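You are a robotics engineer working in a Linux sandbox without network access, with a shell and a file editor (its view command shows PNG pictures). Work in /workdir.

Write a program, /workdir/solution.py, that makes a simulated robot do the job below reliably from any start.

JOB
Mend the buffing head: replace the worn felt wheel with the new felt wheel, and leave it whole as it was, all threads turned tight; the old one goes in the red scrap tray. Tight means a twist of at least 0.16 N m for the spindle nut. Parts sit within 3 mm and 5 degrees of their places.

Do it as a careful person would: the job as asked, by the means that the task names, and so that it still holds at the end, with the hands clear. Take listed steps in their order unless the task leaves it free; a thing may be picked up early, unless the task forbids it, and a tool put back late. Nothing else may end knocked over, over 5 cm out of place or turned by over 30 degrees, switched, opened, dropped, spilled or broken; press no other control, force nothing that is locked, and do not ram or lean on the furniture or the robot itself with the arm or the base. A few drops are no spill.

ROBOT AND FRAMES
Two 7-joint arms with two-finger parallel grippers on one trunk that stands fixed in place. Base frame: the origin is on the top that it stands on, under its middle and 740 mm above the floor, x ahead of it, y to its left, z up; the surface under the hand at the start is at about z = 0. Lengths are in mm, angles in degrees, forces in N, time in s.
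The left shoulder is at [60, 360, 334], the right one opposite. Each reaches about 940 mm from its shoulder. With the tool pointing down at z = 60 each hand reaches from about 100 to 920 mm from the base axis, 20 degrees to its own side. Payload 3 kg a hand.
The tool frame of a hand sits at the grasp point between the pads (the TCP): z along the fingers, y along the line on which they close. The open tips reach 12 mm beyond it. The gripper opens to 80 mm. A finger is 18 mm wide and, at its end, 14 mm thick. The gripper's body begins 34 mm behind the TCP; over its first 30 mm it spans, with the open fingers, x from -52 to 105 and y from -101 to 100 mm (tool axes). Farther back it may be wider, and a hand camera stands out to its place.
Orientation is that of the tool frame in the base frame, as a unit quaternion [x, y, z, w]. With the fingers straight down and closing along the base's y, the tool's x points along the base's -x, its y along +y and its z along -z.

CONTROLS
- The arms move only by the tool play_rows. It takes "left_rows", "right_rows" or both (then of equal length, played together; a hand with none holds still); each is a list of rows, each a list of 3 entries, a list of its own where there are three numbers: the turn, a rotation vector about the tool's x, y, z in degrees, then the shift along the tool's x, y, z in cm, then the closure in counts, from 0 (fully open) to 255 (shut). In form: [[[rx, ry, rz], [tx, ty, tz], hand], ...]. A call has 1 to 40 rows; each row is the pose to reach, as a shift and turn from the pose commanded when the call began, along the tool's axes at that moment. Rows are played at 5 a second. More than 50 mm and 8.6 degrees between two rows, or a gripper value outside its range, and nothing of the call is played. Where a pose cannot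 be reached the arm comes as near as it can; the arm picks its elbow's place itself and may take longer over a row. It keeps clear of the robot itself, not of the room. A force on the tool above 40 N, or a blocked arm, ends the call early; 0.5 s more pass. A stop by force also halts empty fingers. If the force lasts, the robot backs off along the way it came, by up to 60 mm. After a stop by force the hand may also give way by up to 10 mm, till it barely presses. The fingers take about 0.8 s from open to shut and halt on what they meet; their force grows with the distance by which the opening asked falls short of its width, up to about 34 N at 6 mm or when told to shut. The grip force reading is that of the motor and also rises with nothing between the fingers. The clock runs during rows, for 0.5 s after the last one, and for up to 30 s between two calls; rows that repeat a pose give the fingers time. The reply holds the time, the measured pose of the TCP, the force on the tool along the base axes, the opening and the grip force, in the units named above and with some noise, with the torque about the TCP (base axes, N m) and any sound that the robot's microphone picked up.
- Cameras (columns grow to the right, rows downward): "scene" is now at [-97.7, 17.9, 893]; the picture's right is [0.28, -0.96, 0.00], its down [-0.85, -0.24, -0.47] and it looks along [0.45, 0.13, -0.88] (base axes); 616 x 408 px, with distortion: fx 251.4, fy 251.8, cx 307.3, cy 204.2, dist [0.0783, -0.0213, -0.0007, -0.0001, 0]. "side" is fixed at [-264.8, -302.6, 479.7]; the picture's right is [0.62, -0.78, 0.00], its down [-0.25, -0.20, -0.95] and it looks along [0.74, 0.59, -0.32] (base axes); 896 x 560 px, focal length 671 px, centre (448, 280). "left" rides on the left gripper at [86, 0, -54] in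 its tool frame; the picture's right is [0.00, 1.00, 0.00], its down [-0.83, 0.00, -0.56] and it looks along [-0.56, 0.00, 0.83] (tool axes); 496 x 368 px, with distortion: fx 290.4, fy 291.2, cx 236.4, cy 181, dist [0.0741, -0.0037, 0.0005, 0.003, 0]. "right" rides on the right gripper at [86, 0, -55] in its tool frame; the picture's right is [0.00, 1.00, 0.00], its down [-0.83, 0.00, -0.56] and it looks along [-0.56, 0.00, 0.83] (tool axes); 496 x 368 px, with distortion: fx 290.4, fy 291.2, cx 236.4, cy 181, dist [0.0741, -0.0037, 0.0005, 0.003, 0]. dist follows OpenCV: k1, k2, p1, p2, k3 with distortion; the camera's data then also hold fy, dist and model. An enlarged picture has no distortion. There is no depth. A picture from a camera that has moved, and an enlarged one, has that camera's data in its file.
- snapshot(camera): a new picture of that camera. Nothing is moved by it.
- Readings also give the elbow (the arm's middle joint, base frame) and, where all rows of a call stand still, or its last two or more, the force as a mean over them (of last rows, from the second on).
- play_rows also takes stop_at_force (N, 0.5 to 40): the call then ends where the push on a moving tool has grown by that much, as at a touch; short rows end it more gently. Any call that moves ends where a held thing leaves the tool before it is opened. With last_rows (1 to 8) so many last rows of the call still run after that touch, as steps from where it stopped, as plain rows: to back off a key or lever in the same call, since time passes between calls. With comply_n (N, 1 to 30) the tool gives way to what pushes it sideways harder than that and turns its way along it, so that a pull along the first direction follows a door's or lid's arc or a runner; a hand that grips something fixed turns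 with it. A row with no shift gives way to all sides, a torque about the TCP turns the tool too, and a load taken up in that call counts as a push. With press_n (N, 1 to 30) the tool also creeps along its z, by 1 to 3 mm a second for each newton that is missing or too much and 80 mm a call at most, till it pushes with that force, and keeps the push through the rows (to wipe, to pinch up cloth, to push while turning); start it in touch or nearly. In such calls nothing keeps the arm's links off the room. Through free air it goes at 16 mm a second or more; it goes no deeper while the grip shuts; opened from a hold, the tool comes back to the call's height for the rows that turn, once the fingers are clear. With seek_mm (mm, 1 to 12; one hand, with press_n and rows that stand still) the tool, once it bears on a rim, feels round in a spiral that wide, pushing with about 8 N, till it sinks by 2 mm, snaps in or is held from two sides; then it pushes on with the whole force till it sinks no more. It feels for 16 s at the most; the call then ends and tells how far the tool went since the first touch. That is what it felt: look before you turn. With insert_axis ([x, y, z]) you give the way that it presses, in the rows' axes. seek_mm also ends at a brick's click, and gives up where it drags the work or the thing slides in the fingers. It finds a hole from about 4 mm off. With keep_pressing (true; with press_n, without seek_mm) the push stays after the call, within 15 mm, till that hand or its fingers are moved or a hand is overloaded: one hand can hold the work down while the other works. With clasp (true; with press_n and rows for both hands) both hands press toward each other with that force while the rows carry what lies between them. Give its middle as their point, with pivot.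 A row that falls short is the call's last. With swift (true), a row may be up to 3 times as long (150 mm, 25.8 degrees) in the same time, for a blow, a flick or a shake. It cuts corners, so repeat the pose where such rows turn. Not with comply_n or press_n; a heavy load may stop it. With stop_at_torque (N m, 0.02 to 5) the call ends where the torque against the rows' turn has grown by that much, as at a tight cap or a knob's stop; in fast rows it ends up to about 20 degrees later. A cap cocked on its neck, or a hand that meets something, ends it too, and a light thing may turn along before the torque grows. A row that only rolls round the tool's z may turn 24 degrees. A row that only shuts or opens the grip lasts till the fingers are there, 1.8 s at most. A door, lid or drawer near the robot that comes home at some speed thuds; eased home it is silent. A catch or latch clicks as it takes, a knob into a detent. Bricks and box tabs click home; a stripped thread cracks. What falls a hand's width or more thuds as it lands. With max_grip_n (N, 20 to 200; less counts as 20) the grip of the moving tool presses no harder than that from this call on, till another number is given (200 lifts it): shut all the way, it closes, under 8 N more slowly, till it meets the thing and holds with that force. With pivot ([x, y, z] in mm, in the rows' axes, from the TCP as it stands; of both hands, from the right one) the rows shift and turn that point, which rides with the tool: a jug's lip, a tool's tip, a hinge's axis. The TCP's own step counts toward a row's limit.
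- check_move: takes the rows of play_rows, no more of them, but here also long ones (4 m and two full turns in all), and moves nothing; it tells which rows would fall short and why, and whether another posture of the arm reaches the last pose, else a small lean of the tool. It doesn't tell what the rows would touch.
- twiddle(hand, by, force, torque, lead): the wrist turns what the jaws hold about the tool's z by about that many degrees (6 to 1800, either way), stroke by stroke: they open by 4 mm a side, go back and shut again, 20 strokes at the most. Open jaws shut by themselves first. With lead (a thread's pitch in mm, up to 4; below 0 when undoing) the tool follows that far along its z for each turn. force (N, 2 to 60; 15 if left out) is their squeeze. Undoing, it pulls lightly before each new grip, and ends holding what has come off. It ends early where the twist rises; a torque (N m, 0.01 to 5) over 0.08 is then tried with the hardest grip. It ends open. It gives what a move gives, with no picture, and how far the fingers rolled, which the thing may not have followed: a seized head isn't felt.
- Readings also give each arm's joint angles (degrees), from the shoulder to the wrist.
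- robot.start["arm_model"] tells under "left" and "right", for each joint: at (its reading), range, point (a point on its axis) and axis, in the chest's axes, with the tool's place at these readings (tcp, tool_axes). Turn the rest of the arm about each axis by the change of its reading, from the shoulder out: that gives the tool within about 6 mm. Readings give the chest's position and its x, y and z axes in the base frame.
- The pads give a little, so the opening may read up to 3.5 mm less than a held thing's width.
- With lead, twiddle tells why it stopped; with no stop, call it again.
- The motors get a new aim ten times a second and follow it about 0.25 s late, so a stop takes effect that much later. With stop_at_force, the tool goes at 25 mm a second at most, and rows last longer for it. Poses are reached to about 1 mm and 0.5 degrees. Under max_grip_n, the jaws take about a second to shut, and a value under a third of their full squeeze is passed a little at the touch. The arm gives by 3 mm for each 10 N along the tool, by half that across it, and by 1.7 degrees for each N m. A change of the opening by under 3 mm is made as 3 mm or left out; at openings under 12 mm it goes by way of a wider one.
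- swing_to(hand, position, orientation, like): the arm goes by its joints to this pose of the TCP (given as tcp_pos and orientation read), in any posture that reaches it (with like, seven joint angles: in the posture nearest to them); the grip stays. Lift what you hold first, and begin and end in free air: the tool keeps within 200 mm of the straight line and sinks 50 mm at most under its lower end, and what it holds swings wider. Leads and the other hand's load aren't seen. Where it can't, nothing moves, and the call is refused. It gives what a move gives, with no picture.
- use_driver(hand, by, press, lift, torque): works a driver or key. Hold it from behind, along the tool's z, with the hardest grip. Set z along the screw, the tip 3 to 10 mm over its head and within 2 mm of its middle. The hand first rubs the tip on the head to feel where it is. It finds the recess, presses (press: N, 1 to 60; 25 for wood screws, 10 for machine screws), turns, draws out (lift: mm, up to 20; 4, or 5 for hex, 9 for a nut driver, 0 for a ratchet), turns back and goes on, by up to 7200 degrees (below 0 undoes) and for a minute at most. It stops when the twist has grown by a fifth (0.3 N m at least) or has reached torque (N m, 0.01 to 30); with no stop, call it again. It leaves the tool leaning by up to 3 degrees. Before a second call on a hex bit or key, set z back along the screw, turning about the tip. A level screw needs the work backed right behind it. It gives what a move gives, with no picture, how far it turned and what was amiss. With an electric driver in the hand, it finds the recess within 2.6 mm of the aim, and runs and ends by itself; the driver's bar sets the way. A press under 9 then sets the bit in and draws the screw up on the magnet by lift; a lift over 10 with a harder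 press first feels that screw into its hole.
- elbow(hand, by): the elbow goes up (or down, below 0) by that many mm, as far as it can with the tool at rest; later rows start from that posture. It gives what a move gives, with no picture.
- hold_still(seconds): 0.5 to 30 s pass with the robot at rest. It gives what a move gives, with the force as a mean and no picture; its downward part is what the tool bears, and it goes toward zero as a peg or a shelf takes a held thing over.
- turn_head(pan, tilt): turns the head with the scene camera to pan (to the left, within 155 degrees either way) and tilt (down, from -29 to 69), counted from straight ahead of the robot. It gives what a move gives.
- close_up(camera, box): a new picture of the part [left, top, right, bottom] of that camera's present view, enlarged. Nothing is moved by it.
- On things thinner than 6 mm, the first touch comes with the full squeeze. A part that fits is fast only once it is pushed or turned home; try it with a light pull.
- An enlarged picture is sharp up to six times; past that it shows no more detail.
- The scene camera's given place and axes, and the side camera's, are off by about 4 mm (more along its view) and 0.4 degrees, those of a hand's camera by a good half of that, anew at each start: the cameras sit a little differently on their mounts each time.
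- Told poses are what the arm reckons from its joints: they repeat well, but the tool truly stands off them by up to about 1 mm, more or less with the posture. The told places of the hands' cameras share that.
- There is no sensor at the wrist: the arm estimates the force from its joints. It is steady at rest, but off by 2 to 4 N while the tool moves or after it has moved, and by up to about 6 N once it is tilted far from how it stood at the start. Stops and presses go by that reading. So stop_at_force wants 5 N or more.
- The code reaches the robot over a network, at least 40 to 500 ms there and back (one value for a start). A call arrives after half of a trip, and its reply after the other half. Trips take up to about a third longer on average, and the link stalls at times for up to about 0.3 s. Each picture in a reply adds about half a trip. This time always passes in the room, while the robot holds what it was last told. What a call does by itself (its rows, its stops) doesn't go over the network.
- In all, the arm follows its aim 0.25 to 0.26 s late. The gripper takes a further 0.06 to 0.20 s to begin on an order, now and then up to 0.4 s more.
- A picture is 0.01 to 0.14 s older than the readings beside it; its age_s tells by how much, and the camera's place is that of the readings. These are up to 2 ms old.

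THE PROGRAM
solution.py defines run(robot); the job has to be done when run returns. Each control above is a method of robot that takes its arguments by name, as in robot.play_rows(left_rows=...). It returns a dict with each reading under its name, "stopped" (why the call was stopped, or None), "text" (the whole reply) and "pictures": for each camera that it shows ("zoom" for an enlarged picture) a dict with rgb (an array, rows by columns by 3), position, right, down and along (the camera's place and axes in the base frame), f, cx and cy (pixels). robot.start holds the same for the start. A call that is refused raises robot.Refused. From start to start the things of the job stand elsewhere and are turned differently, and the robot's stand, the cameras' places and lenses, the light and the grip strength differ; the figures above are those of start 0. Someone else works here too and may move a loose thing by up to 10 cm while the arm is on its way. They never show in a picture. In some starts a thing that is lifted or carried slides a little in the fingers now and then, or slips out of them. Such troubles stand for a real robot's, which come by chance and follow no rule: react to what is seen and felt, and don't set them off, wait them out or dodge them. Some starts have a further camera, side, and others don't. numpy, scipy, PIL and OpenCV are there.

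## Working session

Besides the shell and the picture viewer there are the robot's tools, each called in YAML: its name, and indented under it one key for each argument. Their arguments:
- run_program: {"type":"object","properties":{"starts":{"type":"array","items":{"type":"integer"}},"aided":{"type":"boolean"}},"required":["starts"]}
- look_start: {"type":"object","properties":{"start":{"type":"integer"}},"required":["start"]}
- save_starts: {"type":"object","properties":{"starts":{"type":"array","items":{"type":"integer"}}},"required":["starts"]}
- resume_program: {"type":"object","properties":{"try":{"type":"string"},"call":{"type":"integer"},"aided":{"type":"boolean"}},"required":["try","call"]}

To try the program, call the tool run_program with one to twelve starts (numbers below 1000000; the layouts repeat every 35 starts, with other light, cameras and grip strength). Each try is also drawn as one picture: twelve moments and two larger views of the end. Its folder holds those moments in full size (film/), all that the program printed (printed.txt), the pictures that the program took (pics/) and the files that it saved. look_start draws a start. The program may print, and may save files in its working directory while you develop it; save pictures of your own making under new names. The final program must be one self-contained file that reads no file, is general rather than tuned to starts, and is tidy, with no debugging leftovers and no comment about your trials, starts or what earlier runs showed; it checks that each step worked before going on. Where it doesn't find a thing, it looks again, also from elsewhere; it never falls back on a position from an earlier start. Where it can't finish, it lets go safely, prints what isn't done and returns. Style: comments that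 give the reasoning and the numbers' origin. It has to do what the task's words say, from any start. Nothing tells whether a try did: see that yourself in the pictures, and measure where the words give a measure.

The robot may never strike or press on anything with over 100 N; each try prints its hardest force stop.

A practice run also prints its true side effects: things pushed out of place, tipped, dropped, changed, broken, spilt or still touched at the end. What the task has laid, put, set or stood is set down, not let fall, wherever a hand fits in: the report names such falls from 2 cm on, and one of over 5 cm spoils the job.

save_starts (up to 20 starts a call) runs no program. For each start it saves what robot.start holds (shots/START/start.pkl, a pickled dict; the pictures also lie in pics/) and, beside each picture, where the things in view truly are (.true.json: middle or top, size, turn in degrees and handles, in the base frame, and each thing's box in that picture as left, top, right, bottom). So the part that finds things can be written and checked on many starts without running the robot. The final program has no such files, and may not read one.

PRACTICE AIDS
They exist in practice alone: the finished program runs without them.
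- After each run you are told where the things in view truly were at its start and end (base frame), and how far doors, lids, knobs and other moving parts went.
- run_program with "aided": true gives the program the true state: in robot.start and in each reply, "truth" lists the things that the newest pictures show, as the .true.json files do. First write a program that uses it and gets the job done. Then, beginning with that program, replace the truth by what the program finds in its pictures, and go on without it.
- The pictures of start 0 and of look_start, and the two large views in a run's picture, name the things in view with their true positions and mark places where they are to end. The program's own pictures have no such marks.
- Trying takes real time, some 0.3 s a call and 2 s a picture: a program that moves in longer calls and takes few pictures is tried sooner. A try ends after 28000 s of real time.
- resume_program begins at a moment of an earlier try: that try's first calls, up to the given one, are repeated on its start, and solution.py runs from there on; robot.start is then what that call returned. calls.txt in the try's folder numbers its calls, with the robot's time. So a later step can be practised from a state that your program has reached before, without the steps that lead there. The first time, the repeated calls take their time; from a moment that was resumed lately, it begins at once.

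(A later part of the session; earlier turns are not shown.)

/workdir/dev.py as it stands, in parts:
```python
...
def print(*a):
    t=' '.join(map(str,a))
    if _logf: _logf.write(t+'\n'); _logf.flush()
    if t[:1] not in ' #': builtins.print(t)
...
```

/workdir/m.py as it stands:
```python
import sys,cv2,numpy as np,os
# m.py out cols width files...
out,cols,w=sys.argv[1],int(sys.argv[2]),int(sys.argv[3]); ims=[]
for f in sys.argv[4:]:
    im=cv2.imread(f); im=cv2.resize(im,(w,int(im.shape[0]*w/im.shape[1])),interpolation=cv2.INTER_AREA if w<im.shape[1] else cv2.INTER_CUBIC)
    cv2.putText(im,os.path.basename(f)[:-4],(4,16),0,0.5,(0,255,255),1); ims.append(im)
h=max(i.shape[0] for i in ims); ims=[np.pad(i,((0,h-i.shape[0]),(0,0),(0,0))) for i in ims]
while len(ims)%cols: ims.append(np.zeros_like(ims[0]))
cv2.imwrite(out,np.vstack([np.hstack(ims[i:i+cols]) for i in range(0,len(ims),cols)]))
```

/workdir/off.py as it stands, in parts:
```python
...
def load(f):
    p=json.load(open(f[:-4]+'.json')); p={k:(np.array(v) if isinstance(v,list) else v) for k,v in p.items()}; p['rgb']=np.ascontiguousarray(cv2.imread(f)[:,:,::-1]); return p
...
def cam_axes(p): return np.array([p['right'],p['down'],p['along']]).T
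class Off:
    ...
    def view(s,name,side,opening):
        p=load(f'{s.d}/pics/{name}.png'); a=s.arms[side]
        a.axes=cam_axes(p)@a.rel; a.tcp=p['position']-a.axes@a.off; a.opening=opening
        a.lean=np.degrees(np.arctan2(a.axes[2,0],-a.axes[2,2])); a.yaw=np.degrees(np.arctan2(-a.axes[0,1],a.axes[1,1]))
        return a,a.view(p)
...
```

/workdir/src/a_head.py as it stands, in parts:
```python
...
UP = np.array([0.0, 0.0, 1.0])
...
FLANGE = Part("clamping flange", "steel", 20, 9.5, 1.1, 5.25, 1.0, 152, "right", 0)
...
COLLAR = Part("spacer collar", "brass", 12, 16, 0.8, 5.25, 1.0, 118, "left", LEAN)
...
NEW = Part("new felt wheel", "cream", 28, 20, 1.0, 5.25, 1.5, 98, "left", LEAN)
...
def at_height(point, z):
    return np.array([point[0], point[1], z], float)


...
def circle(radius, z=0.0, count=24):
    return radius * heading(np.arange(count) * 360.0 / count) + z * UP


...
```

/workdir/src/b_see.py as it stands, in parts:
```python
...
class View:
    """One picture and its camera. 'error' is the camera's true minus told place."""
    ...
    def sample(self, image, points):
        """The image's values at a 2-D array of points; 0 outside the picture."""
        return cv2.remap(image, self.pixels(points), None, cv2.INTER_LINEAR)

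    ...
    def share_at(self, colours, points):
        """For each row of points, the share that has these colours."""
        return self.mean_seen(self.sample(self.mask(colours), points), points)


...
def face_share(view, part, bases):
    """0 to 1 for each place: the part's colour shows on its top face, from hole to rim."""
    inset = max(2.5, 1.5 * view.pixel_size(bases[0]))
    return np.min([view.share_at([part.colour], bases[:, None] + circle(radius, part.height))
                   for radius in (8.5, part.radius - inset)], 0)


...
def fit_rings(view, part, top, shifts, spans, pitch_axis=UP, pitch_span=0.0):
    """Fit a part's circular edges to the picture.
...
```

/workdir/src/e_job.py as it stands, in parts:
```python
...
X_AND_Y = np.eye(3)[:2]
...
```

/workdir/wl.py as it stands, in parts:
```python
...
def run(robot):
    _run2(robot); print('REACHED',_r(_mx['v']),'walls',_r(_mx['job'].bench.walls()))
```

```bash
cd /workdir && grep -n -A40 'FORCED DROP clamp' runs/031_start70192/log.txt | grep -v ' move ' | cut -c1-230
```

```text
58:FORCED DROP clamping flange at [236.0, 184.2, 214.5] call 51
59-clamping flange: it has left the jaws; trying again
60-#52 t=274 free_hand ['flange']
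62-   #55 look: tray [[139.4, 164.8], 34.22] {'new': [275.8, 121.6, 0.0], 'nut': [395.0, 58.5, 0.0], 'flange': [239.7, 162.7, 0.0]}
63-#55 t=277 take_off ['flange']
64-#55 t=277 search ['flange']
65-   #56 look: tray [[139.4, 164.8], 34.22] {'new': [275.6, 121.7, 0.0], 'nut': [395.0, 58.5, 0.0], 'flange': [239.7, 162.9, 0.0]}
66-   #56 STRAY flange 0.95 at [239.7, 164.8, 4.8] axis [0.0, 0.0, 1.0] free False | truth ([241.0, 164.0, 5.0], 0)
67-#56 t=277 look_from ['left', [280.0, 162.9]]
70-   #59 look: tray [[129.6, 157.7], 32.74] {'new': [275.6, 121.1, 0.0], 'nut': [395.7, 59.7, 0.0], 'flange': [239.7, 162.9, 0.0]}
71-   #60 STRAY flange 0.53 at [246.6, 151.4, 20.0] axis [-0.3, 1.0, 0.0] free False | truth ([241.0, 164.0, 5.0], 0)
72-#60 t=286 look_from ['right', [280, 160]]
74-      #62 TEXT right hand out of reach, approached as far as the arm can: row 1
76-   #64 look: tray [[128.1, 158.0], 32.47] {'new': [274.7, 122.2, 0.0], 'nut': [394.7, 60.7, 0.0], 'flange': [239.7, 162.9, 0.0]}
77-   #64 STRAY flange 0.56 at [359.0, -134.4, 20.0] axis [1.0, 0.3, 0.0] free False | truth ([241.0, 164.0, 5.0], 0)
78-#64 t=296 look_from ['right', [398.0, -134.4]]
80-   #66 look: tray [[128.1, 158.0], 32.47] {'new': [273.2, 121.4, 0.0], 'nut': [393.7, 58.3, 0.0], 'flange': [239.7, 162.9, 0.0]}
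81-   #67 STRAY flange 0.54 at [347.0, -137.9, 20.0] axis [0.0, 1.0, 0.0] free False | truth ([241.0, 164.0, 5.0], 0)
82-#67 t=300 look_from ['left', [330, 120]]
85-   #70 look: tray [[130.1, 156.8], 32.74] {'new': [276.6, 120.5, 0.0], 'nut': [396.0, 59.0, 0.0], 'flange': [239.7, 162.9, 0.0]}
86-   #70 STRAY flange 0.52 at [293.7, 136.9, 20.0] axis [0.7, 0.7, 0.0] free False | truth ([241.0, 164.0, 5.0], 0)
87-#70 t=308 look_from ['left', [332.7, 136.9]]
89-   #72 look: tray [[130.1, 157.6], 32.91] {'new': [276.6, 121.0, 0.0], 'nut': [396.0, 59.5, 0.0], 'flange': [239.7, 162.9, 0.0]}
90-   #73 STRAY flange 0.54 at [276.8, 101.0, 20.0] axis [0.0, 1.0, 0.0] free False | truth ([241.0, 164.0, 5.0], 0)
91-#73 t=310 look_from ['right', [330, -40]]
94-   #76 look: tray [[130.1, 157.6], 32.91] {'new': [274.0, 121.3, 0.0], 'nut': [394.0, 59.0, 0.0], 'flange': [238.8, 162.3, 0.0]}
95-   #76 STRAY flange 0.56 at [66.6, 266.5, 14.1] axis [-0.2, 0.4, 0.9] free False | truth ([241.0, 164.0, 5.0], 0)
96-#76 t=318 look_from ['left', [280.0, 266.5]]
```

```bash
cd /workdir && sed -n 157,245p runs/031_start70157/log.txt | grep -v 'choose.*None' | cut -c1-200; ls runs/031_start70192/pics | sed -n 1,200p | grep -E '^0(5[5-9]|6[0-4])' | grep png; ls runs/031_start70157/pics | grep -E '^1(08|1|2|6[0-9])' | grep png
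```

```text
   #114   l move [227.2, 184.0, 215.0] -> err [-0.3, -1.1, -0.3] yaw -76.4 lean 40.0 F [1.1, 0.5, 1.2] w 0.0  [17, -24, 41, 157, -1, 79, -26]
   #115   l move [227.2, 184.0, 93.0] -> err [1.3, 0.5, 0.5] yaw -75.9 lean 40.2 F [0.0, -0.2, 0.7] w 0.0  
      #116 STOP stopped in row 16 (left hand): the force on the tool changed by as much as was asked; the commanded pose now lies on the row's line, as far along as t
   #116   l move [227.2, 184.0, 24.0] -> err [0.5, -0.0, 14.7] yaw -76.0 lean 40.0 F [1.0, 0.1, 0.8] w 0.0 SHORT 
   #117   l move [227.7, 184.0, 36.7] -> err [-0.1, -0.1, 1.7] yaw -76.0 lean 39.8 F [0.7, -1.4, 6.3] w 0.0  [12, 19, 37, 156, -34, 54, 7]
   #118   l move [247.6, 149.3, 38.4] -> err [-0.6, 0.4, -2.2] yaw -75.9 lean 39.8 F [0.1, 1.5, 0.1] w 0.0  
   #119   l move [247.0, 149.7, 215.0] -> err [0.1, -0.7, 1.0] yaw -76.0 lean 39.6 F [-0.6, 0.1, -0.5] w 0.0  
#120 t=415 search ['collar']
   #121 look: tray [[131.0, 162.0], 33.69] {'new': [276.3, 123.3, 0.0], 'nut': [279.6, 177.2, 0.0], 'flange': [421.1, 82.9, 0.0], 'mop': [323.3, -11.2, 0.0], 'collar': None}
   #121 STRAY collar 0.80 at [219.8, 176.4, 12.9] axis [-0.5, 0.0, 0.9] free False | truth ([220.0, 178.0, 12.0], 158)
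#121 t=415 look_from ['left', [280.0, 176.4]]
   #122   l move [280.0, 176.4, 330.0] -> err [-0.3, -0.1, 0.4] yaw -0.0 lean 34.7 F [0.4, 0.8, -0.7] w 79.8  [-2, -30, 28, 144, 24, 98, 14]
   #123 look: tray [[130.5, 162.3], 33.69] {'new': [275.3, 123.3, 0.0], 'nut': [279.6, 177.2, 0.0], 'flange': [419.9, 84.1, 0.0], 'mop': [323.1, -10.9, 0.0], 'collar': None}
   #124 STRAY collar 0.71 at [219.9, 178.0, 12.9] axis [-0.3, -0.4, 0.9] free False | truth ([220.0, 178.0, 12.0], 158)
#124 t=420 regrip ['collar', [0.71, [219.9, 178.0, 12.9], [-0.3, -0.4, 0.9], np.False_]]
#124 t=420 drag ['collar', [0.71, [219.9, 178.0, 12.9], [-0.3, -0.4, 0.9], np.False_]]
#124 t=420 take_off ['worn']
   #125   l move [267.3, 259.4, 215.0] -> err [-0.2, -1.0, 0.2] yaw -26.4 lean 38.5 F [0.9, 0.1, 0.9] w 79.8  [-1, -22, 28, 157, 7, 82, -8]
   #127 FIT worn dof1 from [265.5, 260.3, 157.8] -> [265.5, 260.3, 118.4] pitch 0.0 contrast 0.53 shows True | truth ([265.0, 260.0, 108.0], 0)
   #128   l move [267.3, 259.4, 135.0] -> err [0.3, 0.1, -0.7] yaw -26.1 lean 37.8 F [-0.5, 1.8, 0.3] w 75.8  
   #129   l move [267.3, 259.4, 115.0] -> err [0.3, -0.0, 1.0] yaw -25.9 lean 37.8 F [-1.1, 0.6, 0.7] w 75.8  
   #130 grip w 55.0 F [-0.4, 0.6, 0.8] tcp [267.7, 259.3, 116.0]
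#130 t=440 slide [205.0, 3]
   #131   l move [267.7, 259.3, 206.0] -> err [-0.5, -0.4, -0.8] yaw -26.0 lean 38.1 F [0.5, 1.6, -0.6] w 55.0  
#131 t=446 scrap []
   #132 choose ['left', 28.0, 76] -> [[136.0, 154.0, 7.0], -54.78]
   #133   l move [267.2, 258.9, 215.0] -> err [-0.3, 0.3, 0.7] yaw -26.1 lean 38.1 F [1.5, 1.9, -0.5] w 55.0  [-2, -23, 29, 158, 8, 82, -9]
   #134   l move [187.9, 80.5, 215.0] -> err [0.4, -0.4, -0.4] yaw -54.8 lean 27.8 F [0.6, 0.9, -0.6] w 55.1  [17, -20, 46, 150, 17, 74, -6]
   #135 look: tray [[131.1, 161.4], 33.69] {'new': [277.0, 122.5, 0.0], 'nut': [279.6, 177.2, 0.0], 'flange': [419.9, 84.1, 0.0], 'mop': [323.1, -10.9, 0.0], 'collar': [222.5, 176.8, 0.0]}
      #136 TEXT left hand out of reach, approached as far as the arm can: row 1
   #137   l move [136.0, 154.0, 215.0] -> err [0.2, 0.8, 0.2] yaw -54.7 lean 28.1 F [0.3, 0.5, -0.1] w 54.3  [34, -37, 34, 165, 21, 78, -8]
#137 t=454 set_down ['worn', [136.0, 154.0, 4.0], 28.0]
   #138   l move [136.9, 152.8, 65.8] -> err [-0.2, -0.7, 0.1] yaw -54.6 lean 27.7 F [0.2, 0.1, 0.3] w 54.2  
      #139 STOP stopped in row 15 (left hand): the force on the tool changed by as much as was asked; the commanded pose now lies on the row's line, as far along as t
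   #139   l move [136.9, 152.8, 18.8] -> err [-0.3, 0.2, 7.2] yaw -54.6 lean 27.7 F [0.8, 0.5, 1.0] w 54.2 SHORT 
   #141   l move [136.6, 152.9, 215.0] -> err [0.4, 0.5, -0.2] yaw -54.6 lean 27.7 F [0.3, 0.2, -0.9] w 70.2  
   #142 look: tray [[131.8, 161.2], 33.69] {'new': [273.4, 121.6, 0.0], 'nut': [279.6, 177.2, 0.0], 'flange': [419.9, 84.1, 0.0], 'mop': [323.1, -10.9, 0.0], 'collar': [221.3, 175.7, 0.0], 'worn': [13
#142 t=463 put_in_tray ['worn']
#142 t=463 put_on ['new']
#142 t=463 fetch ['new', 'left', 38.0]
   #143 choose ['left', 38.0, 76] -> [[273.4, 121.6, 0.0], -78.18]
#143 t=463 pick ['new', [273.4, 121.6, 0.0], -78.18, 38.0]
      #145 TEXT left hand out of reach, approached as far as the arm can: row 1
   #146   l move [273.4, 121.6, 215.0] -> err [-0.9, 0.4, -0.5] yaw -78.1 lean 37.9 F [0.6, -0.7, -0.1] w 76.2  [38, -7, 18, 145, -12, 78, -17]
   #147 look: tray [[131.8, 162.2], 33.69] {'new': [276.7, 123.8, 0.0], 'nut': [279.6, 177.2, 0.0], 'flange': [419.9, 84.1, 0.0], 'mop': [323.1, -10.9, 0.0], 'collar': [221.3, 175.7, 0.0], 'worn': [13
   #148   l move [277.1, 121.8, 57.0] -> err [-0.5, -0.0, 0.0] yaw -78.3 lean 38.3 F [0.5, 1.8, 0.5] w 76.2  
   #149 FIT new dof2 from [276.7, 123.8, 20.0] -> [276.9, 123.1, 20.0] pitch 0.0 contrast 0.82 shows True | truth ([276.0, 122.0, 10.0], 0)
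#149 t=474 grab ['new', [276.9, 123.1, 0.0], -78.18, 38.0]
   #150   l move [277.3, 121.1, 37.0] -> err [-0.0, 0.1, 0.2] yaw -78.4 lean 37.7 F [-0.3, 0.6, 0.5] w 76.2  
   #151   l move [277.3, 121.1, 17.0] -> err [0.3, -0.7, 0.2] yaw -77.9 lean 37.8 F [-0.7, -0.3, 0.9] w 76.2  
   #152 grip w 55.0 F [-0.2, -0.1, 0.5] tcp [277.2, 120.8, 17.0]
   #153   l move [277.2, 120.8, 215.0] -> err [-0.4, -0.1, -0.3] yaw -78.0 lean 38.1 F [0.4, 0.9, -1.1] w 55.0  
#153 t=482 thread ['new']
   #154   l move [267.3, 259.4, 215.0] -> err [0.0, 0.1, 0.0] yaw -26.1 lean 38.0 F [-1.1, -1.5, 0.8] w 55.0  [21, -20, 5, 158, 1, 81, -2]
   #155 FIT new dof3 from [265.5, 260.4, 218.0] -> [266.6, 260.4, 218.3] pitch -0.5 contrast 0.70 shows True | truth ([266.0, 260.0, 208.0], 0)
   #156   l move [266.2, 259.3, 203.2] -> err [-0.1, 0.8, 0.2] yaw -26.0 lean 38.3 F [0.0, 0.7, 0.9] w 55.0  
   #157   l move [266.2, 259.3, 197.2] -> err [-0.3, -0.7, -0.4] yaw -26.1 lean 37.6 F [1.9, 0.9, 0.4] w 55.0  
#157 t=488 slide [113.72, 8.0]
      #158 STOP stopped in row 29 (left hand): the force on the tool changed by as much as was asked; the commanded pose now lies on the row's line, as far along as t
   #158   l move [265.9, 258.6, 112.7] -> err [0.2, 0.6, 2.4] yaw -26.1 lean 37.6 F [0.6, 0.6, 2.2] w 55.0 SHORT 
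   #160   l move [266.1, 259.2, 215.0] -> err [0.2, 0.0, -0.1] yaw -26.2 lean 37.6 F [0.7, 1.6, -0.8] w 70.0  [21, -21, 5, 158, 2, 80, -2]
   #161   l move [267.3, 259.4, 215.0] -> err [0.2, 0.3, -0.2] yaw -26.2 lean 37.8 F [0.4, 0.7, 0.1] w 70.0  [21, -20, 5, 158, 1, 80, -2]
   #163 FIT new dof1 from [265.5, 260.3, 157.8] -> [265.5, 260.3, 120.7] pitch 0.0 contrast 0.59 shows True | truth ([265.0, 260.0, 108.0], 0)
#163 t=500 put_on ['collar']
#163 t=500 fetch ['collar', 'left', 38.0]
#163 t=500 search ['collar']
   #164 look: tray [[132.0, 162.0], 33.69] {'nut': [279.6, 177.2, 0.0], 'flange': [419.9, 84.1, 0.0], 'mop': [323.1, -10.9, 0.0], 'collar': [221.3, 175.7, 0.0], 'worn': [136.0, 152.0, 4.0]}
   #164 STRAY collar 0.74 at [218.7, 175.6, 12.0] axis [0.3, 1.0, 0.0] free False | truth ([220.0, 178.0, 12.0], 158)
055_right.png
110_left.png
121_left.png
124_left.png
125_left.png
128_left.png
129_zoom.png
163_left.png
168_left.png
```

```bash
cd /workdir && ls runs/031_start70192/pics | grep png | tr '\n' ' '; echo; ls runs/031_start70157/pics | grep png | tr '\n' ' '; echo; sed -n 245,250p runs/031_start70157/log.txt | cut -c1-200;  grep -n -B3 -A3 'collar.*truth (\[222' runs/031_start70157/log.txt | head -30 | cut -c1-200; sed -n 50,62p runs/031_start70192/calls.txt
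```

```text
000_left.png 000_right.png 000_scene.png 000_side.png 004_left.png 009_right.png 014_right.png 024_right.png 034_right.png 046_right.png 051_right.png 055_right.png 066_right.png 067_right.png 070_left.png 071_zoom.png 076_right.png 078_right.png 079_zoom.png 083_left.png 085_left.png 086_zoom.png 089_right.png 093_left.png 094_zoom.png 096_left.png 099_right.png 100_zoom.png 102_right.png 105_right.png 106_zoom.png 109_left.png 111_left.png 112_zoom.png 115_left.png 116_left.png 119_left.png 120_zoom.png 123_left.png 125_left.png 126_zoom.png 129_right.png 132_right.png 133_zoom.png 136_left.png 139_right.png 140_zoom.png 144_left.png 146_left.png 147_zoom.png 150_right.png 153_left.png 154_zoom.png 158_right.png 160_right.png 161_zoom.png 164_right.png 165_right.png 168_left.png 169_zoom.png 172_left.png 175_right.png 176_zoom.png 178_right.png 180_right.png 181_zoom.png 183_right.png 187_left.png 188_zoom.png 190_left.png 193_right.png 194_zoom.png 196_right.png 198_right.png 199_zoom.png 203_left.png 205_left.png 206_zoom.png 209_left.png 210_left.png 212_left.png 213_zoom.png 216_right.png 217_zoom.png 221_left.png 224_right.png 225_zoom.png 227_right.png 229_right.png 230_zoom.png 233_left.png 235_left.png 236_zoom.png 239_left.png 241_left.png 242_zoom.png 245_right.png 248_left.png 249_zoom.png 252_right.png 254_right.png 255_zoom.png 259_right.png 260_right.png 263_left.png 264_zoom.png 266_left.png 268_left.png 269_zoom.png 272_right.png 274_right.png 275_zoom.png 278_right.png 281_left.png 282_zoom.png 284_left.png 287_right.png 288_zoom.png 290_right.png 292_right.png 293_zoom.png 297_left.png 299_left.png 300_zoom.png 303_left.png 
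000_left.png 000_right.png 000_scene.png 000_side.png 004_left.png 009_right.png 014_right.png 025_right.png 035_right.png 049_right.png 052_right.png 053_right.png 057_left.png 058_zoom.png 062_right.png 066_left.png 067_zoom.png 072_right.png 082_right.png 087_right.png 090_right.png 099_right.png 105_right.png 110_left.png 121_left.png 124_left.png 125_left.png 128_left.png 129_zoom.png 140_left.png 142_left.png 143_zoom.png 146_left.png 155_left.png 163_left.png 168_left.png 170_left.png 177_zoom.png 185_left.png 186_left.png 188_left.png 189_zoom.png 193_right.png 196_left.png 198_left.png 200_left.png 203_right.png 206_right.png 209_right.png 210_right.png 213_left.png 214_zoom.png 217_right.png 219_right.png 223_left.png 226_right.png 229_left.png 231_left.png 235_left.png 236_left.png 238_left.png 239_zoom.png 251_right.png 254_left.png 255_zoom.png 266_left.png 268_left.png 269_zoom.png 270_left.png 272_left.png 273_zoom.png 284_left.png 287_right.png 288_zoom.png 290_right.png 293_left.png 296_right.png 300_left.png 303_right.png 306_left.png 309_left.png 310_left.png 313_right.png 314_zoom.png 318_left.png 320_left.png 323_right.png 326_left.png 329_right.png 331_right.png 334_right.png 335_right.png 338_right.png 339_zoom.png 341_right.png 343_right.png 346_left.png 349_right.png 352_left.png 354_left.png 358_left.png 359_left.png 362_right.png 363_zoom.png 366_left.png 368_left.png 371_right.png 374_left.png 378_right.png 380_right.png 383_right.png 
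   #164 STRAY collar 0.74 at [218.7, 175.6, 12.0] axis [0.3, 1.0, 0.0] free False | truth ([220.0, 178.0, 12.0], 158)
#164 t=500 look_from ['left', [280.0, 175.7]]
   #165   l move [280.0, 175.7, 330.0] -> err [0.0, -0.3, 0.8] yaw 0.0 lean 35.0 F [0.2, 0.6, -0.8] w 76.0  [20, -27, 7, 144, 18, 94, 22]
   #166 look: tray [[131.0, 162.2], 34.16] {'nut': [279.6, 177.2, 0.0], 'flange': [420.2, 84.4, 0.0], 'mop': [323.1, -10.6, 0.0], 'collar': [221.3, 175.7, 0.0], 'worn': [135.6, 154.3, 4.0]}
   #167 STRAY collar 0.59 at [220.8, 178.0, 12.9] axis [0.5, 0.0, 0.9] free False | truth ([220.0, 178.0, 12.0], 158)
#167 t=505 look_from ['right', [280, 160]]
421-   #253   l move [229.9, 113.1, 215.0] -> err [-1.5, 0.5, -2.6] yaw -48.2 lean 20.0 F [1.0, 0.2, -0.9] w 0.0  
422-#254 t=712 search ['collar']
423-   #255 look: tray [[133.2, 158.2], 33.69] {'nut': [279.6, 177.2, 0.0], 'flange': [420.3, 84.1, 0.0], 'mop': [324.5, -11.0, 0.0], 'collar': [222.2, 109.2, 0.0], 'worn': [136.6, 154.0, 4.0]}
424:   #255 STRAY collar 1.02 at [223.0, 108.5, 8.0] axis [0.0, 0.0, 1.0] free True | truth ([222.0, 108.0, 8.0], 180)
425-#255 t=712 look_from ['right', [280.0, 109.2]]
426-   #256   l move [390.2, 489.9, 400.0] -> err [0.7, 0.1, -0.5] yaw -0.3 lean 0.1 F [1.1, 0.2, -0.2] w 79.9  [-4, -38, -14, 143, -9, 74, -14]
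427-   #257   r move [280.0, 109.2, 330.0] -> err [-0.6, -0.1, -3.9] yaw -0.2 lean 35.0 F [0.3, 0.6, -0.1] w 80.0  [26, 8, 30, 111, 25, 84, 49]
428-   #258 look: tray [[130.2, 160.2], 33.69] {'nut': [279.6, 177.2, 0.0], 'flange': [419.2, 83.5, 0.0], 'mop': [323.3, -11.7, 0.0], 'collar': [222.2, 109.2, 0.0], 'worn': [135.3, 153.3, 4.0]}
429:   #259 STRAY collar 0.67 at [220.9, 109.0, 12.9] axis [0.3, 0.4, 0.9] free True | truth ([222.0, 108.0, 8.0], 180)
430-#259 t=722 look_from ['right', [280, 160]]
431-   #260   r move [280.0, 160.0, 330.0] -> err [0.3, 0.0, -0.4] yaw 0.4 lean 35.3 F [1.2, 0.9, -0.9] w 80.0  [30, 16, 31, 102, 22, 84, 54]
432-   #261 look: tray [[130.1, 160.8], 34.22] {'nut': [279.6, 177.2, 0.0], 'flange': [419.1, 83.5, 0.0], 'mop': [323.3, -11.3, 0.0], 'collar': [222.2, 109.2, 0.0], 'worn': [135.2, 153.0, 4.0]}
433:   #261 STRAY collar 0.34 at [365.3, 428.6, 12.0] axis [-1.0, 0.3, 0.0] free False | truth ([222.0, 108.0, 8.0], 180)
434-#261 t=725 look_from ['left', [330, 120]]
435-   #262   r move [390.0, -490.1, 400.0] -> err [-3.1, -2.0, -1.3] yaw -0.3 lean -0.2 F [-0.7, 1.2, -0.9] w 80.0  [-2, -39, -16, 144, -10, 75, -12]
436-   #263   l move [330.0, 120.0, 330.0] -> err [1.9, -0.1, -0.9] yaw 0.0 lean 34.8 F [1.6, 0.3, 0.2] w 79.9  [14, -14, 16, 132, 20, 92, 24]
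437-   #264 look: tray [[131.6, 161.7], 34.05] {'nut': [279.6, 177.2, 0.0], 'flange': [420.9, 84.6, 0.0], 'mop': [324.4, -10.8, 0.0], 'collar': [222.0, 110.0, 0.0], 'worn': [136.2, 155.1, 4.0]}
438:   #264 STRAY collar 0.02 at [399.8, -68.6, 8.0] axis [0.0, 0.0, 1.0] free False | truth ([222.0, 108.0, 8.0], 180)
439-#264 t=735 look_from ['right', [330, -40]]
440-   #265   l move [390.2, 489.9, 400.0] -> err [-1.8, 0.8, -1.0] yaw 0.3 lean 0.0 F [-0.1, -1.3, 0.3] w 79.9  [-5, -38, -14, 144, -9, 74, -13]
441-   #266   r move [330.0, -40.0, 330.0] -> err [-1.3, 0.1, -2.2] yaw 0.5 lean 34.8 F [-1.8, -0.5, 1.5] w 80.0  [21, -6, 18, 125, 22, 90, 32]
442-   #267 look: tray [[131.6, 161.7], 34.05] {'nut': [279.6, 177.2, 0.0], 'flange': [420.8, 83.4, 0.0], 'mop': [324.0, -11.5, 0.0], 'collar': [221.7, 109.2, 0.0], 'worn': [136.3, 154.7, 4.0]}
443:   #267 STRAY collar 0.02 at [406.0, -225.7, 8.0] axis [0.0, 0.0, 1.0] free False | truth ([222.0, 108.0, 8.0], 180)
444-#267 t=743 look_from ['left', [400, 330]]
445-   #268   r move [390.0, -490.1, 400.0] -> err [-1.9, -0.4, -0.3] yaw -0.5 lean 0.2 F [0.1, 4.2, 0.4] w 80.0  [-2, -39, -16, 143, -10, 75, -12]
446-   #269   l move [400.0, 330.0, 330.0] -> err [-0.3, -0.1, -0.3] yaw -0.0 lean 34.9 F [0.6, 1.6, 0.8] w 79.9  [4, -13, 0, 131, 2, 96, 3]
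447-   #270 look: tray [[131.6, 161.7], 34.05] {'nut': [279.6, 177.2, 0.0], 'flange': [419.8, 85.8, 0.0], 'mop': [324.0, -11.5, 0.0], 'collar': [221.7, 109.2, 0.0], 'worn': [136.1, 153.8, 4.0]}
448:   #270 STRAY collar 0.28 at [572.0, 169.9, 12.9] axis [-0.5, 0.0, 0.9] free False | truth ([222.0, 108.0, 8.0], 180)
449-#270 t=751 look_from ['right', [400, -200]]
450-   #271   l move [390.2, 489.9, 400.0] -> err [0.7, 1.4, 0.9] yaw -0.2 lean 0.3 F [1.6, -0.1, -0.9] w 79.9  [-5, -38, -13, 143, -8, 75, -14]
50 272.1 s check_move
51 273.0 s play_rows
52 274.5 s play_rows
53 275.7 s play_rows
54 276.6 s play_rows
55 276.7 s snapshot
56 277.9 s snapshot
57 283.6 s play_rows
58 286.2 s play_rows
59 286.4 s snapshot
60 287.3 s close_up
61 290.5 s play_rows
62 291.8 s elbow
```

```bash
cd /workdir && python m.py v/a.png 3 600 runs/031_start70192/pics/{067_right,070_left,071_zoom}.png runs/031_start70157/pics/{189_zoom,287_right,288_zoom}.png
```

```text
(no output)
```

View /workdir/v/a.png

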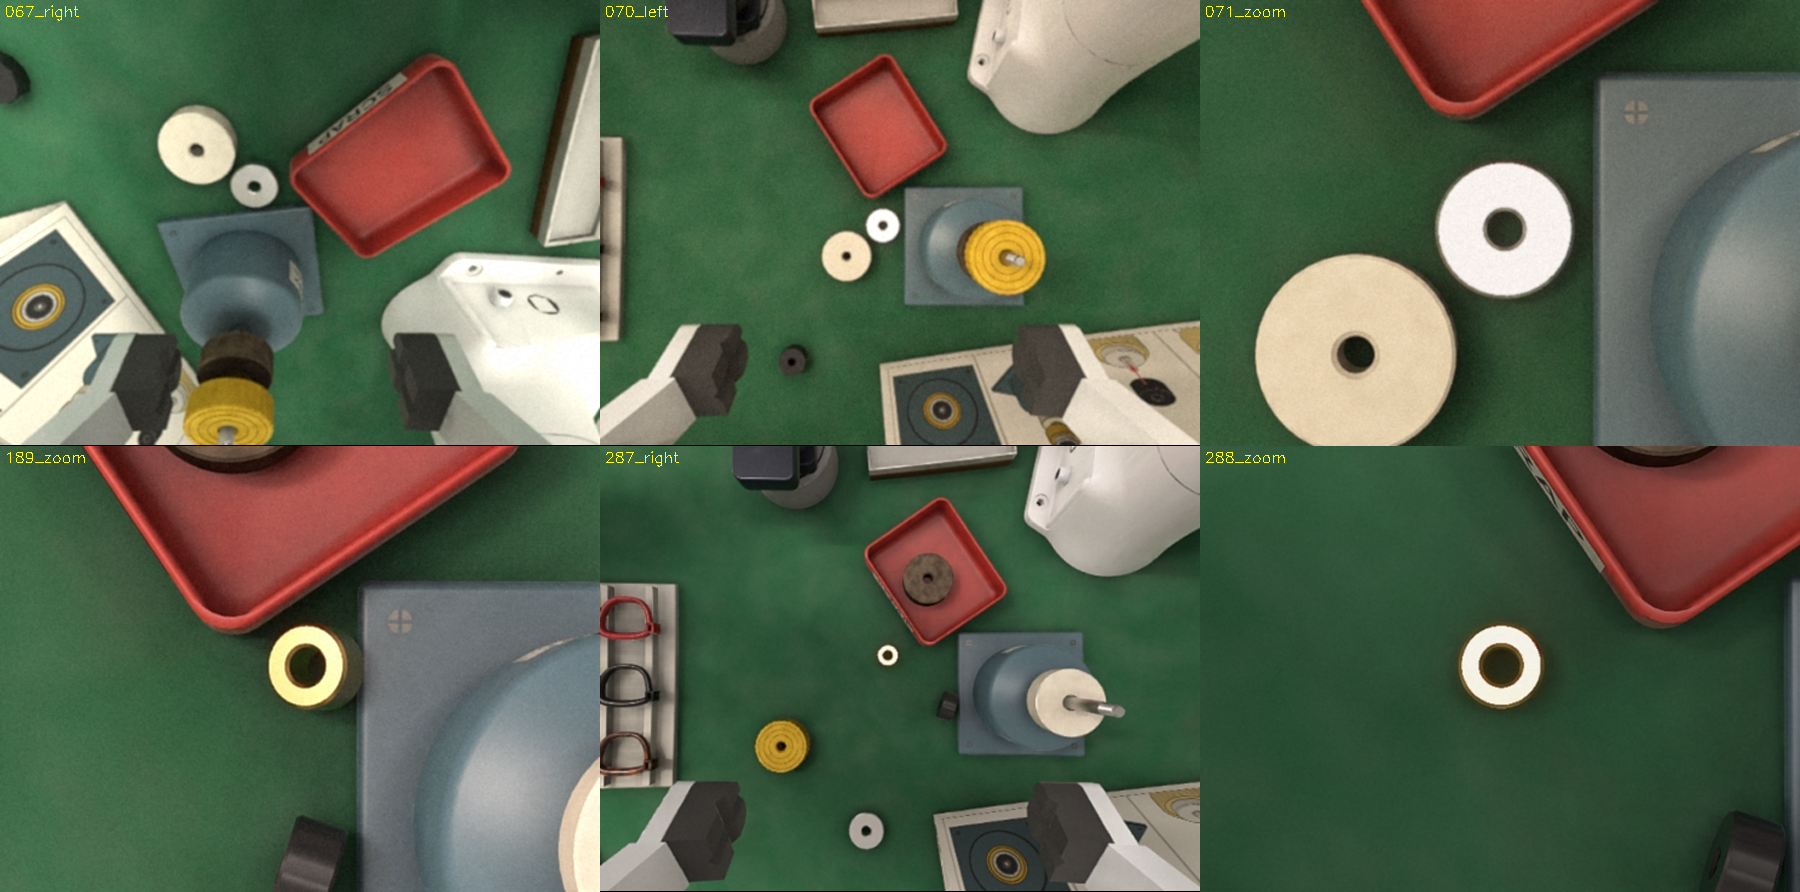

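```bash
cd /workdir && cat > t27.py <<'E'
from off import *
for f,P,b in (('031_start70192/pics/067_right',FLANGE,[241,164,0]),('031_start70192/pics/070_left',FLANGE,[241,164,0]),('031_start70192/pics/071_zoom',FLANGE,[241,164,0]),('031_start70192/pics/071_zoom',NEW,[276,122,0]),('031_start70157/pics/287_right',COLLAR,[222,108,0]),('031_start70157/pics/288_zoom',COLLAR,[222,108,0]),('031_start70157/pics/189_zoom',COLLAR,[220,176,5])):
    v=View(load('runs/'+f+'.png')); pts=(np.array(b)+circle(9 if P is COLLAR else 14,P.height))[None]
    print(f,P.name,np.median(v.sample(v.rgb,pts)[0],0).round(),np.median(v.sample(v.tone,pts)[0],0).round(2),'share',v.share_at([P.colour],pts).round(2))
E
python t27.py; ls runs | wc -l; du -sh runs
```

```text
031_start70192/pics/067_right clamping flange [190. 187. 170.] [-0.03 -0.02  0.93] share [1.]
031_start70192/pics/070_left clamping flange [254. 254. 253.] [-0.1   0.11  1.29] share [1.]
031_start70192/pics/071_zoom clamping flange [248. 241. 237.] [-0.11  0.09  1.37] share [1.]
031_start70192/pics/071_zoom new felt wheel [232. 211. 176.] [-0.04 -0.07  1.21] share [1.]
031_start70157/pics/287_right spacer collar [230. 223. 202.] [-0.04 -0.06  1.14] share [0.]
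031_start70157/pics/288_zoom spacer collar [235. 226. 209.] [-0.05 -0.05  1.27] share [0.22]
031_start70157/pics/189_zoom spacer collar [255. 252. 175.] [-0.15 -0.32  1.11] share [0.]
138
2.4G	runs
```

```bash
cd /workdir && cat > t28.py <<'E'
from off import *
from multiprocessing import Pool
cv2.setNumThreads(1)
def one(run):
    n=int(run.split('start')[1]); head=np.array({17:[265.,260],21:[365.,260],30:[365.,260]}.get(n%35,[365.,210]))
    o=Off(run,n%35); L=[]
    for f in sorted(glob.glob(run+'/pics/*_left.png')):
        p=json.load(open(f[:-4]+'.json')); a=o.arms['left']
        ax=cam_axes(p)@a.rel; tcp=np.array(p['position'])-ax@a.off
        if np.linalg.norm(tcp-at_height(head,215))<9 and ax[2,0]>0.5: L.append(f)
    out=[]
    if len(L)<4: return out
    for f in (L[0],L[-1]):
        a,v=o.view(os.path.basename(f)[:-4],'left',44)
        v=View(load(f)); top,_,c=fit_rings(v,COLLAR,at_height(head,134),X_AND_Y,[7,7])
        pts=(top+circle(9))[None]
        out.append((f,np.median(v.sample(v.tone,pts)[0],0).round(2).tolist(),float(face_share(v,COLLAR,(top-16*UP)[None])[0].round(2)),round(c,2)))
    return out
R=sum(Pool(2).map(one,sorted(glob.glob('runs/0[23][0-9]_*'))),[])
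pickle.dump(R,open('v/t28.pkl','wb'))
R.sort(key=lambda r:-r[1][1])
print(len(R))
for r in R[:14]: print(r)
R.sort(key=lambda r:r[2])
print()
for r in R[:10]: print(r)
print(np.percentile([r[3] for r in R],[0,5,50,100]))
E
time python t28.py; grep -h 'FIT collar dof1' runs/0*/log.txt | awk '{for(i=1;i<=NF;i++) if($i=="contrast") print $(i+3), $(i+1)}' | sort | uniq -c | awk '{printf "%s:%s(%s) ",$2,$3,$1}'
```

```text
152
('runs/031_start70056/pics/210_left.png', [-0.03, 0.01, 0.73], 0.0, np.float64(0.38))
('runs/020_start1417/pics/233_left.png', [0.02, -0.08, 0.92], 0.0, np.float64(0.42))
('runs/020_start247/pics/274_left.png', [0.03, -0.08, 0.9], 0.0, np.float64(0.39))
('runs/031_start70157/pics/186_left.png', [0.0, -0.08, 0.9], 0.0, np.float64(0.4))
('runs/030_start70030/pics/092_left.png', [0.15, -0.44, 0.71], 0.7900000214576721, np.float64(0.7))
('runs/030_start66342/pics/093_left.png', [0.17, -0.45, 0.47], 0.75, np.float64(0.63))
('runs/030_start66342/pics/195_left.png', [0.17, -0.45, 0.54], 0.75, np.float64(0.56))
('runs/030_start70014/pics/094_left.png', [0.15, -0.45, 0.44], 0.7900000214576721, np.float64(0.71))
('runs/030_start70030/pics/168_left.png', [0.15, -0.45, 0.63], 0.7599999904632568, np.float64(0.58))
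('runs/031_start70122/pics/127_left.png', [0.18, -0.45, 0.6], 0.7900000214576721, np.float64(0.77))
('runs/020_start1413/pics/094_left.png', [0.18, -0.46, 0.19], 0.75, np.float64(0.55))
('runs/020_start1421/pics/095_left.png', [0.18, -0.46, 0.34], 0.75, np.float64(0.61))
('runs/020_start1421/pics/240_left.png', [0.18, -0.46, 0.35], 0.7699999809265137, np.float64(0.56))
('runs/020_start1430/pics/094_left.png', [0.15, -0.46, 0.43], 0.7799999713897705, np.float64(0.68))

('runs/031_start70056/pics/210_left.png', [-0.03, 0.01, 0.73], 0.0, np.float64(0.38))
('runs/020_start1417/pics/233_left.png', [0.02, -0.08, 0.92], 0.0, np.float64(0.42))
('runs/020_start247/pics/274_left.png', [0.03, -0.08, 0.9], 0.0, np.float64(0.39))
('runs/031_start70157/pics/186_left.png', [0.0, -0.08, 0.9], 0.0, np.float64(0.4))
('runs/021_start21017/pics/092_left.png', [0.17, -0.47, 0.45], 0.7400000095367432, np.float64(0.57))
('runs/027_start37839/pics/170_left.png', [0.19, -0.48, 0.14], 0.7400000095367432, np.float64(0.57))
('runs/030_start66342/pics/093_left.png', [0.17, -0.45, 0.47], 0.75, np.float64(0.63))
('runs/030_start66342/pics/195_left.png', [0.17, -0.45, 0.54], 0.75, np.float64(0.56))
('runs/020_start1413/pics/094_left.png', [0.18, -0.46, 0.19], 0.75, np.float64(0.55))
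('runs/020_start1421/pics/095_left.png', [0.18, -0.46, 0.34], 0.75, np.float64(0.61))
[0.38 0.52 0.61 0.77]
False:0.33(1) False:0.37(4) False:0.38(2) False:0.39(3) False:0.41(1) False:0.42(2) False:0.43(1) True:0.44(2) True:0.45(1) True:0.47(2) True:0.48(2) True:0.49(5) True:0.50(2) True:0.51(1) True:0.52(5) True:0.53(3) True:0.54(5) True:0.55(2) True:0.56(4) True:0.57(3) True:0.59(4) True:0.61(2) True:0.64(1) 
real	0m44.125s
user	1m11.972s
sys	0m7.529s
```

```bash
cd /workdir && grep -A75 'FORCED DROP worn felt wheel at \[393' runs/031_start70079/log.txt | grep -v 'choose.*None' | sed 's/look: tray \(\[\[[^]]*\], [0-9.]*\]\).*worn/look \1 worn/' | cut -c1-190; ls runs/031_start70079/pics | grep png | tr '\n' ' '
```

```text
FORCED DROP worn felt wheel at [393.0, 285.8, 214.4] call 123
      #124 TEXT heard: thud
worn felt wheel: it has left the jaws; trying again
#124 t=424 free_hand ['worn']
   #126   l move [348.9, 220.9, 215.0] -> err [0.0, -0.1, 0.8] yaw -102.2 lean -19.9 F [-2.4, -1.0, 0.9] w 76.0  
   #127 look [[392.9, 453.4], 106.93] worn': None}
#127 t=427 put_in_tray ['worn']
#127 t=427 search ['worn']
   #128 look [[392.9, 453.4], 106.93] worn': None}
   #128 STRAY worn 0.48 at [-35.3, -145.6, 22.7] axis [-0.5, 0.0, 0.9] free False | truth ([401.0, 296.0, 15.0], 11)
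#128 t=427 look_from ['right', [280.0, -145.6]]
   #129   l move [390.1, 490.0, 400.0] -> err [-0.3, 0.6, -0.7] yaw -0.1 lean -0.5 F [-1.0, -1.0, 1.3] w 76.0  [-28, -38, 5, 144, 3, 73, -25]
   #130   r move [280.0, -145.6, 330.0] -> err [-1.4, -0.3, -1.7] yaw 0.4 lean 34.7 F [-1.7, -2.8, 2.9] w 71.3  [19, -24, 12, 142, 21, 93, 24]
   #131 look [[392.9, 453.4], 106.93] worn': None}
   #131 STRAY worn 0.02 at [-45.7, -115.1, 10.0] axis [0.0, 0.0, 1.0] free False | truth ([401.0, 296.0, 15.0], 11)
#131 t=438 look_from ['right', [280, 160]]
   #132   r move [280.0, 160.0, 330.0] -> err [2.9, -0.7, 1.6] yaw -0.3 lean 35.2 F [-1.6, -1.4, 1.8] w 71.3  [32, 16, 28, 101, 23, 84, 54]
   #133 look [[392.9, 453.4], 106.93] worn': None}
   #133 STRAY worn 0.19 at [391.6, 292.3, 28.0] axis [-0.3, 1.0, 0.0] free False | truth ([401.0, 296.0, 15.0], 11)
#133 t=444 look_from ['left', [330, 120]]
   #134   r move [389.9, -490.0, 400.0] -> err [-1.1, -0.5, -1.3] yaw 0.1 lean 0.3 F [0.5, -1.7, 0.7] w 71.3  [1, -39, -18, 143, -12, 75, -11]
   #135   l move [330.0, 120.0, 330.0] -> err [-0.7, -0.9, 1.2] yaw -0.3 lean 35.0 F [-2.0, 2.2, 0.9] w 76.0  [-13, -18, 41, 132, 25, 96, 18]
   #136 look [[392.9, 453.4], 106.93] worn': None}
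   #136 STRAY worn 0.17 at [383.7, 304.4, 28.0] axis [-0.9, 0.5, 0.0] free False | truth ([401.0, 296.0, 15.0], 11)
#136 t=453 look_from ['left', [400, 330]]
   #137   l move [400.0, 330.0, 330.0] -> err [-1.1, 1.6, -1.7] yaw -0.0 lean 35.2 F [-1.0, 1.2, 0.5] w 76.0  [-23, -14, 25, 132, 6, 97, -2]
   #138 look [[392.9, 454.0], 106.39] worn': None}
   #138 STRAY worn 0.87 at [401.9, 296.8, 10.0] axis [0.0, 0.0, 1.0] free False | truth ([401.0, 296.0, 15.0], 11)
#138 t=458 look_from ['left', [440.9, 296.8]]
   #139   l move [440.9, 296.8, 330.0] -> err [-0.2, -0.0, 0.8] yaw 0.4 lean 35.0 F [-2.6, 0.6, 0.6] w 76.0  [-21, -6, 28, 123, 6, 97, 4]
   #140 look [[392.9, 454.0], 106.39] worn': None}
   #141 STRAY worn 0.96 at [401.1, 297.9, 22.7] axis [0.3, -0.4, 0.9] free False | truth ([401.0, 296.0, 15.0], 11)
#141 t=462 regrip ['worn', [0.96, [401.1, 297.9, 22.7], [0.3, -0.4, 0.9], np.False_]]
#141 t=462 drag ['worn', [0.96, [401.1, 297.9, 22.7], [0.3, -0.4, 0.9], np.False_]]
   #142 choose ['left', 20, 0] -> [[401.1, 314.7, 20.0], 37.44]
   #144   l move [401.9, 315.4, 215.0] -> err [1.2, -0.7, 0.5] yaw 37.5 lean 19.7 F [-3.2, 1.2, 0.6] w 0.0  [-26, -18, 29, 152, 23, 62, 23]
   #145   l move [401.9, 315.4, 96.4] -> err [-0.7, 0.4, -0.7] yaw 37.5 lean 19.7 F [-1.5, -0.1, 2.4] w 0.0  
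      #146 STOP stopped in row 17 (left hand): the force on the tool changed by as much as was asked; the commanded pose now lies on the row's line, as far along as t
   #146   l move [401.9, 315.4, 27.4] -> err [0.2, 0.2, 9.8] yaw 37.6 lean 19.7 F [0.7, -0.2, 3.4] w 0.0 SHORT 
   #147   l move [402.1, 315.6, 35.2] -> err [1.2, 0.4, 1.9] yaw 37.7 lean 19.6 F [-0.2, 0.7, 7.5] w 0.0  [-24, 16, 26, 154, 12, 27, 28]
   #148   l move [368.7, 336.0, 37.1] -> err [-1.3, 0.0, -2.1] yaw 37.5 lean 19.7 F [-0.9, -1.3, -0.4] w 0.0  
   #149   l move [367.4, 336.0, 215.0] -> err [-0.6, -0.7, 0.4] yaw 37.5 lean 19.7 F [-2.4, 1.1, 0.3] w 0.0  
#150 t=489 search ['worn']
   #151 look [[392.9, 454.0], 106.39] worn': [375.0, 307.0, 0.0]}
   #151 STRAY worn 0.95 at [376.4, 306.4, 10.0] axis [0.0, 0.0, 1.0] free False | truth ([376.0, 308.0, 10.0], 0)
#151 t=489 look_from ['left', [414.0, 307.0]]
   #152   l move [414.0, 307.0, 330.0] -> err [0.1, 0.6, 0.1] yaw -0.1 lean 34.9 F [-0.2, 1.8, 0.3] w 80.0  [-23, -11, 28, 128, 7, 97, 1]
   #153 look [[392.6, 453.6], 106.14] worn': [375.0, 308.4, 0.0]}
   #154 STRAY worn 1.00 at [375.4, 308.6, 10.0] axis [0.0, 0.0, 1.0] free False | truth ([376.0, 308.0, 10.0], 0)
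#154 t=494 regrip ['worn', [1.0, [375.4, 308.6, 10.0], [0.0, 0.0, 1.0], np.False_]]
#154 t=494 drag ['worn', [1.0, [375.4, 308.6, 10.0], [0.0, 0.0, 1.0], np.False_]]
   #155 choose ['left', 20, 0] -> [[392.2, 308.6, 20.0], 36.2]
   #157   l move [393.1, 309.2, 215.0] -> err [0.3, 1.2, 0.4] yaw 36.6 lean 20.2 F [-1.0, 0.9, 0.0] w 0.0  [-26, -20, 29, 154, 24, 63, 22]
   #158   l move [393.1, 309.2, 96.4] -> err [0.1, -0.9, 0.1] yaw 36.3 lean 20.0 F [-0.6, 0.7, 2.2] w 0.0  
      #159 STOP stopped in row 18 (left hand): the force on the tool changed by as much as was asked; the commanded pose now lies on the row's line, as far along as t
   #159   l move [393.1, 309.2, 27.4] -> err [0.1, 0.9, 7.5] yaw 36.3 lean 19.9 F [-1.6, 0.2, 1.9] w 0.0 SHORT 
   #160   l move [393.2, 310.1, 32.9] -> err [0.1, 0.0, 1.8] yaw 36.3 lean 19.9 F [-3.1, -0.4, 8.9] w 0.0  [-24, 16, 27, 156, 12, 26, 28]
   #161   l move [358.7, 330.1, 34.7] -> err [2.0, -0.1, -0.2] yaw 36.2 lean 19.7 F [2.5, -3.4, 8.3] w 0.0  
   #162   l move [360.7, 330.0, 215.0] -> err [-1.1, -0.4, -1.6] yaw 36.3 lean 19.9 F [0.4, 0.5, 2.3] w 0.0  
#163 t=519 search ['worn']
000_left.png 000_right.png 000_scene.png 000_side.png 004_left.png 010_right.png 015_right.png 025_right.png 035_right.png 047_right.png 052_right.png 056_right.png 065_right.png 071_right.png 074_right.png 083_right.png 089_right.png 094_left.png 103_left.png 109_left.png 112_left.png 123_left.png 124_left.png 126_left.png 127_zoom.png 130_left.png 132_left.png 133_zoom.png 147_left.png 148_left.png 152_right.png 154_right.png 157_left.png 159_left.png 162_left.png 163_zoom.png 174_left.png 176_left.png 177_zoom.png 188_left.png 190_left.png 191_zoom.png 196_left.png 198_left.png 204_left.png 205_left.png 208_left.png 209_zoom.png 214_left.png 216_left.png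 222_left.png 223_left.png 226_left.png 227_zoom.png 232_left.png 234_left.png 240_left.png 241_left.png 244_left.png 245_zoom.png 250_left.png 253_left.png 258_left.png 259_left.png 262_left.png 263_zoom.png 268_left.png 270_left.png 276_left.png 
```

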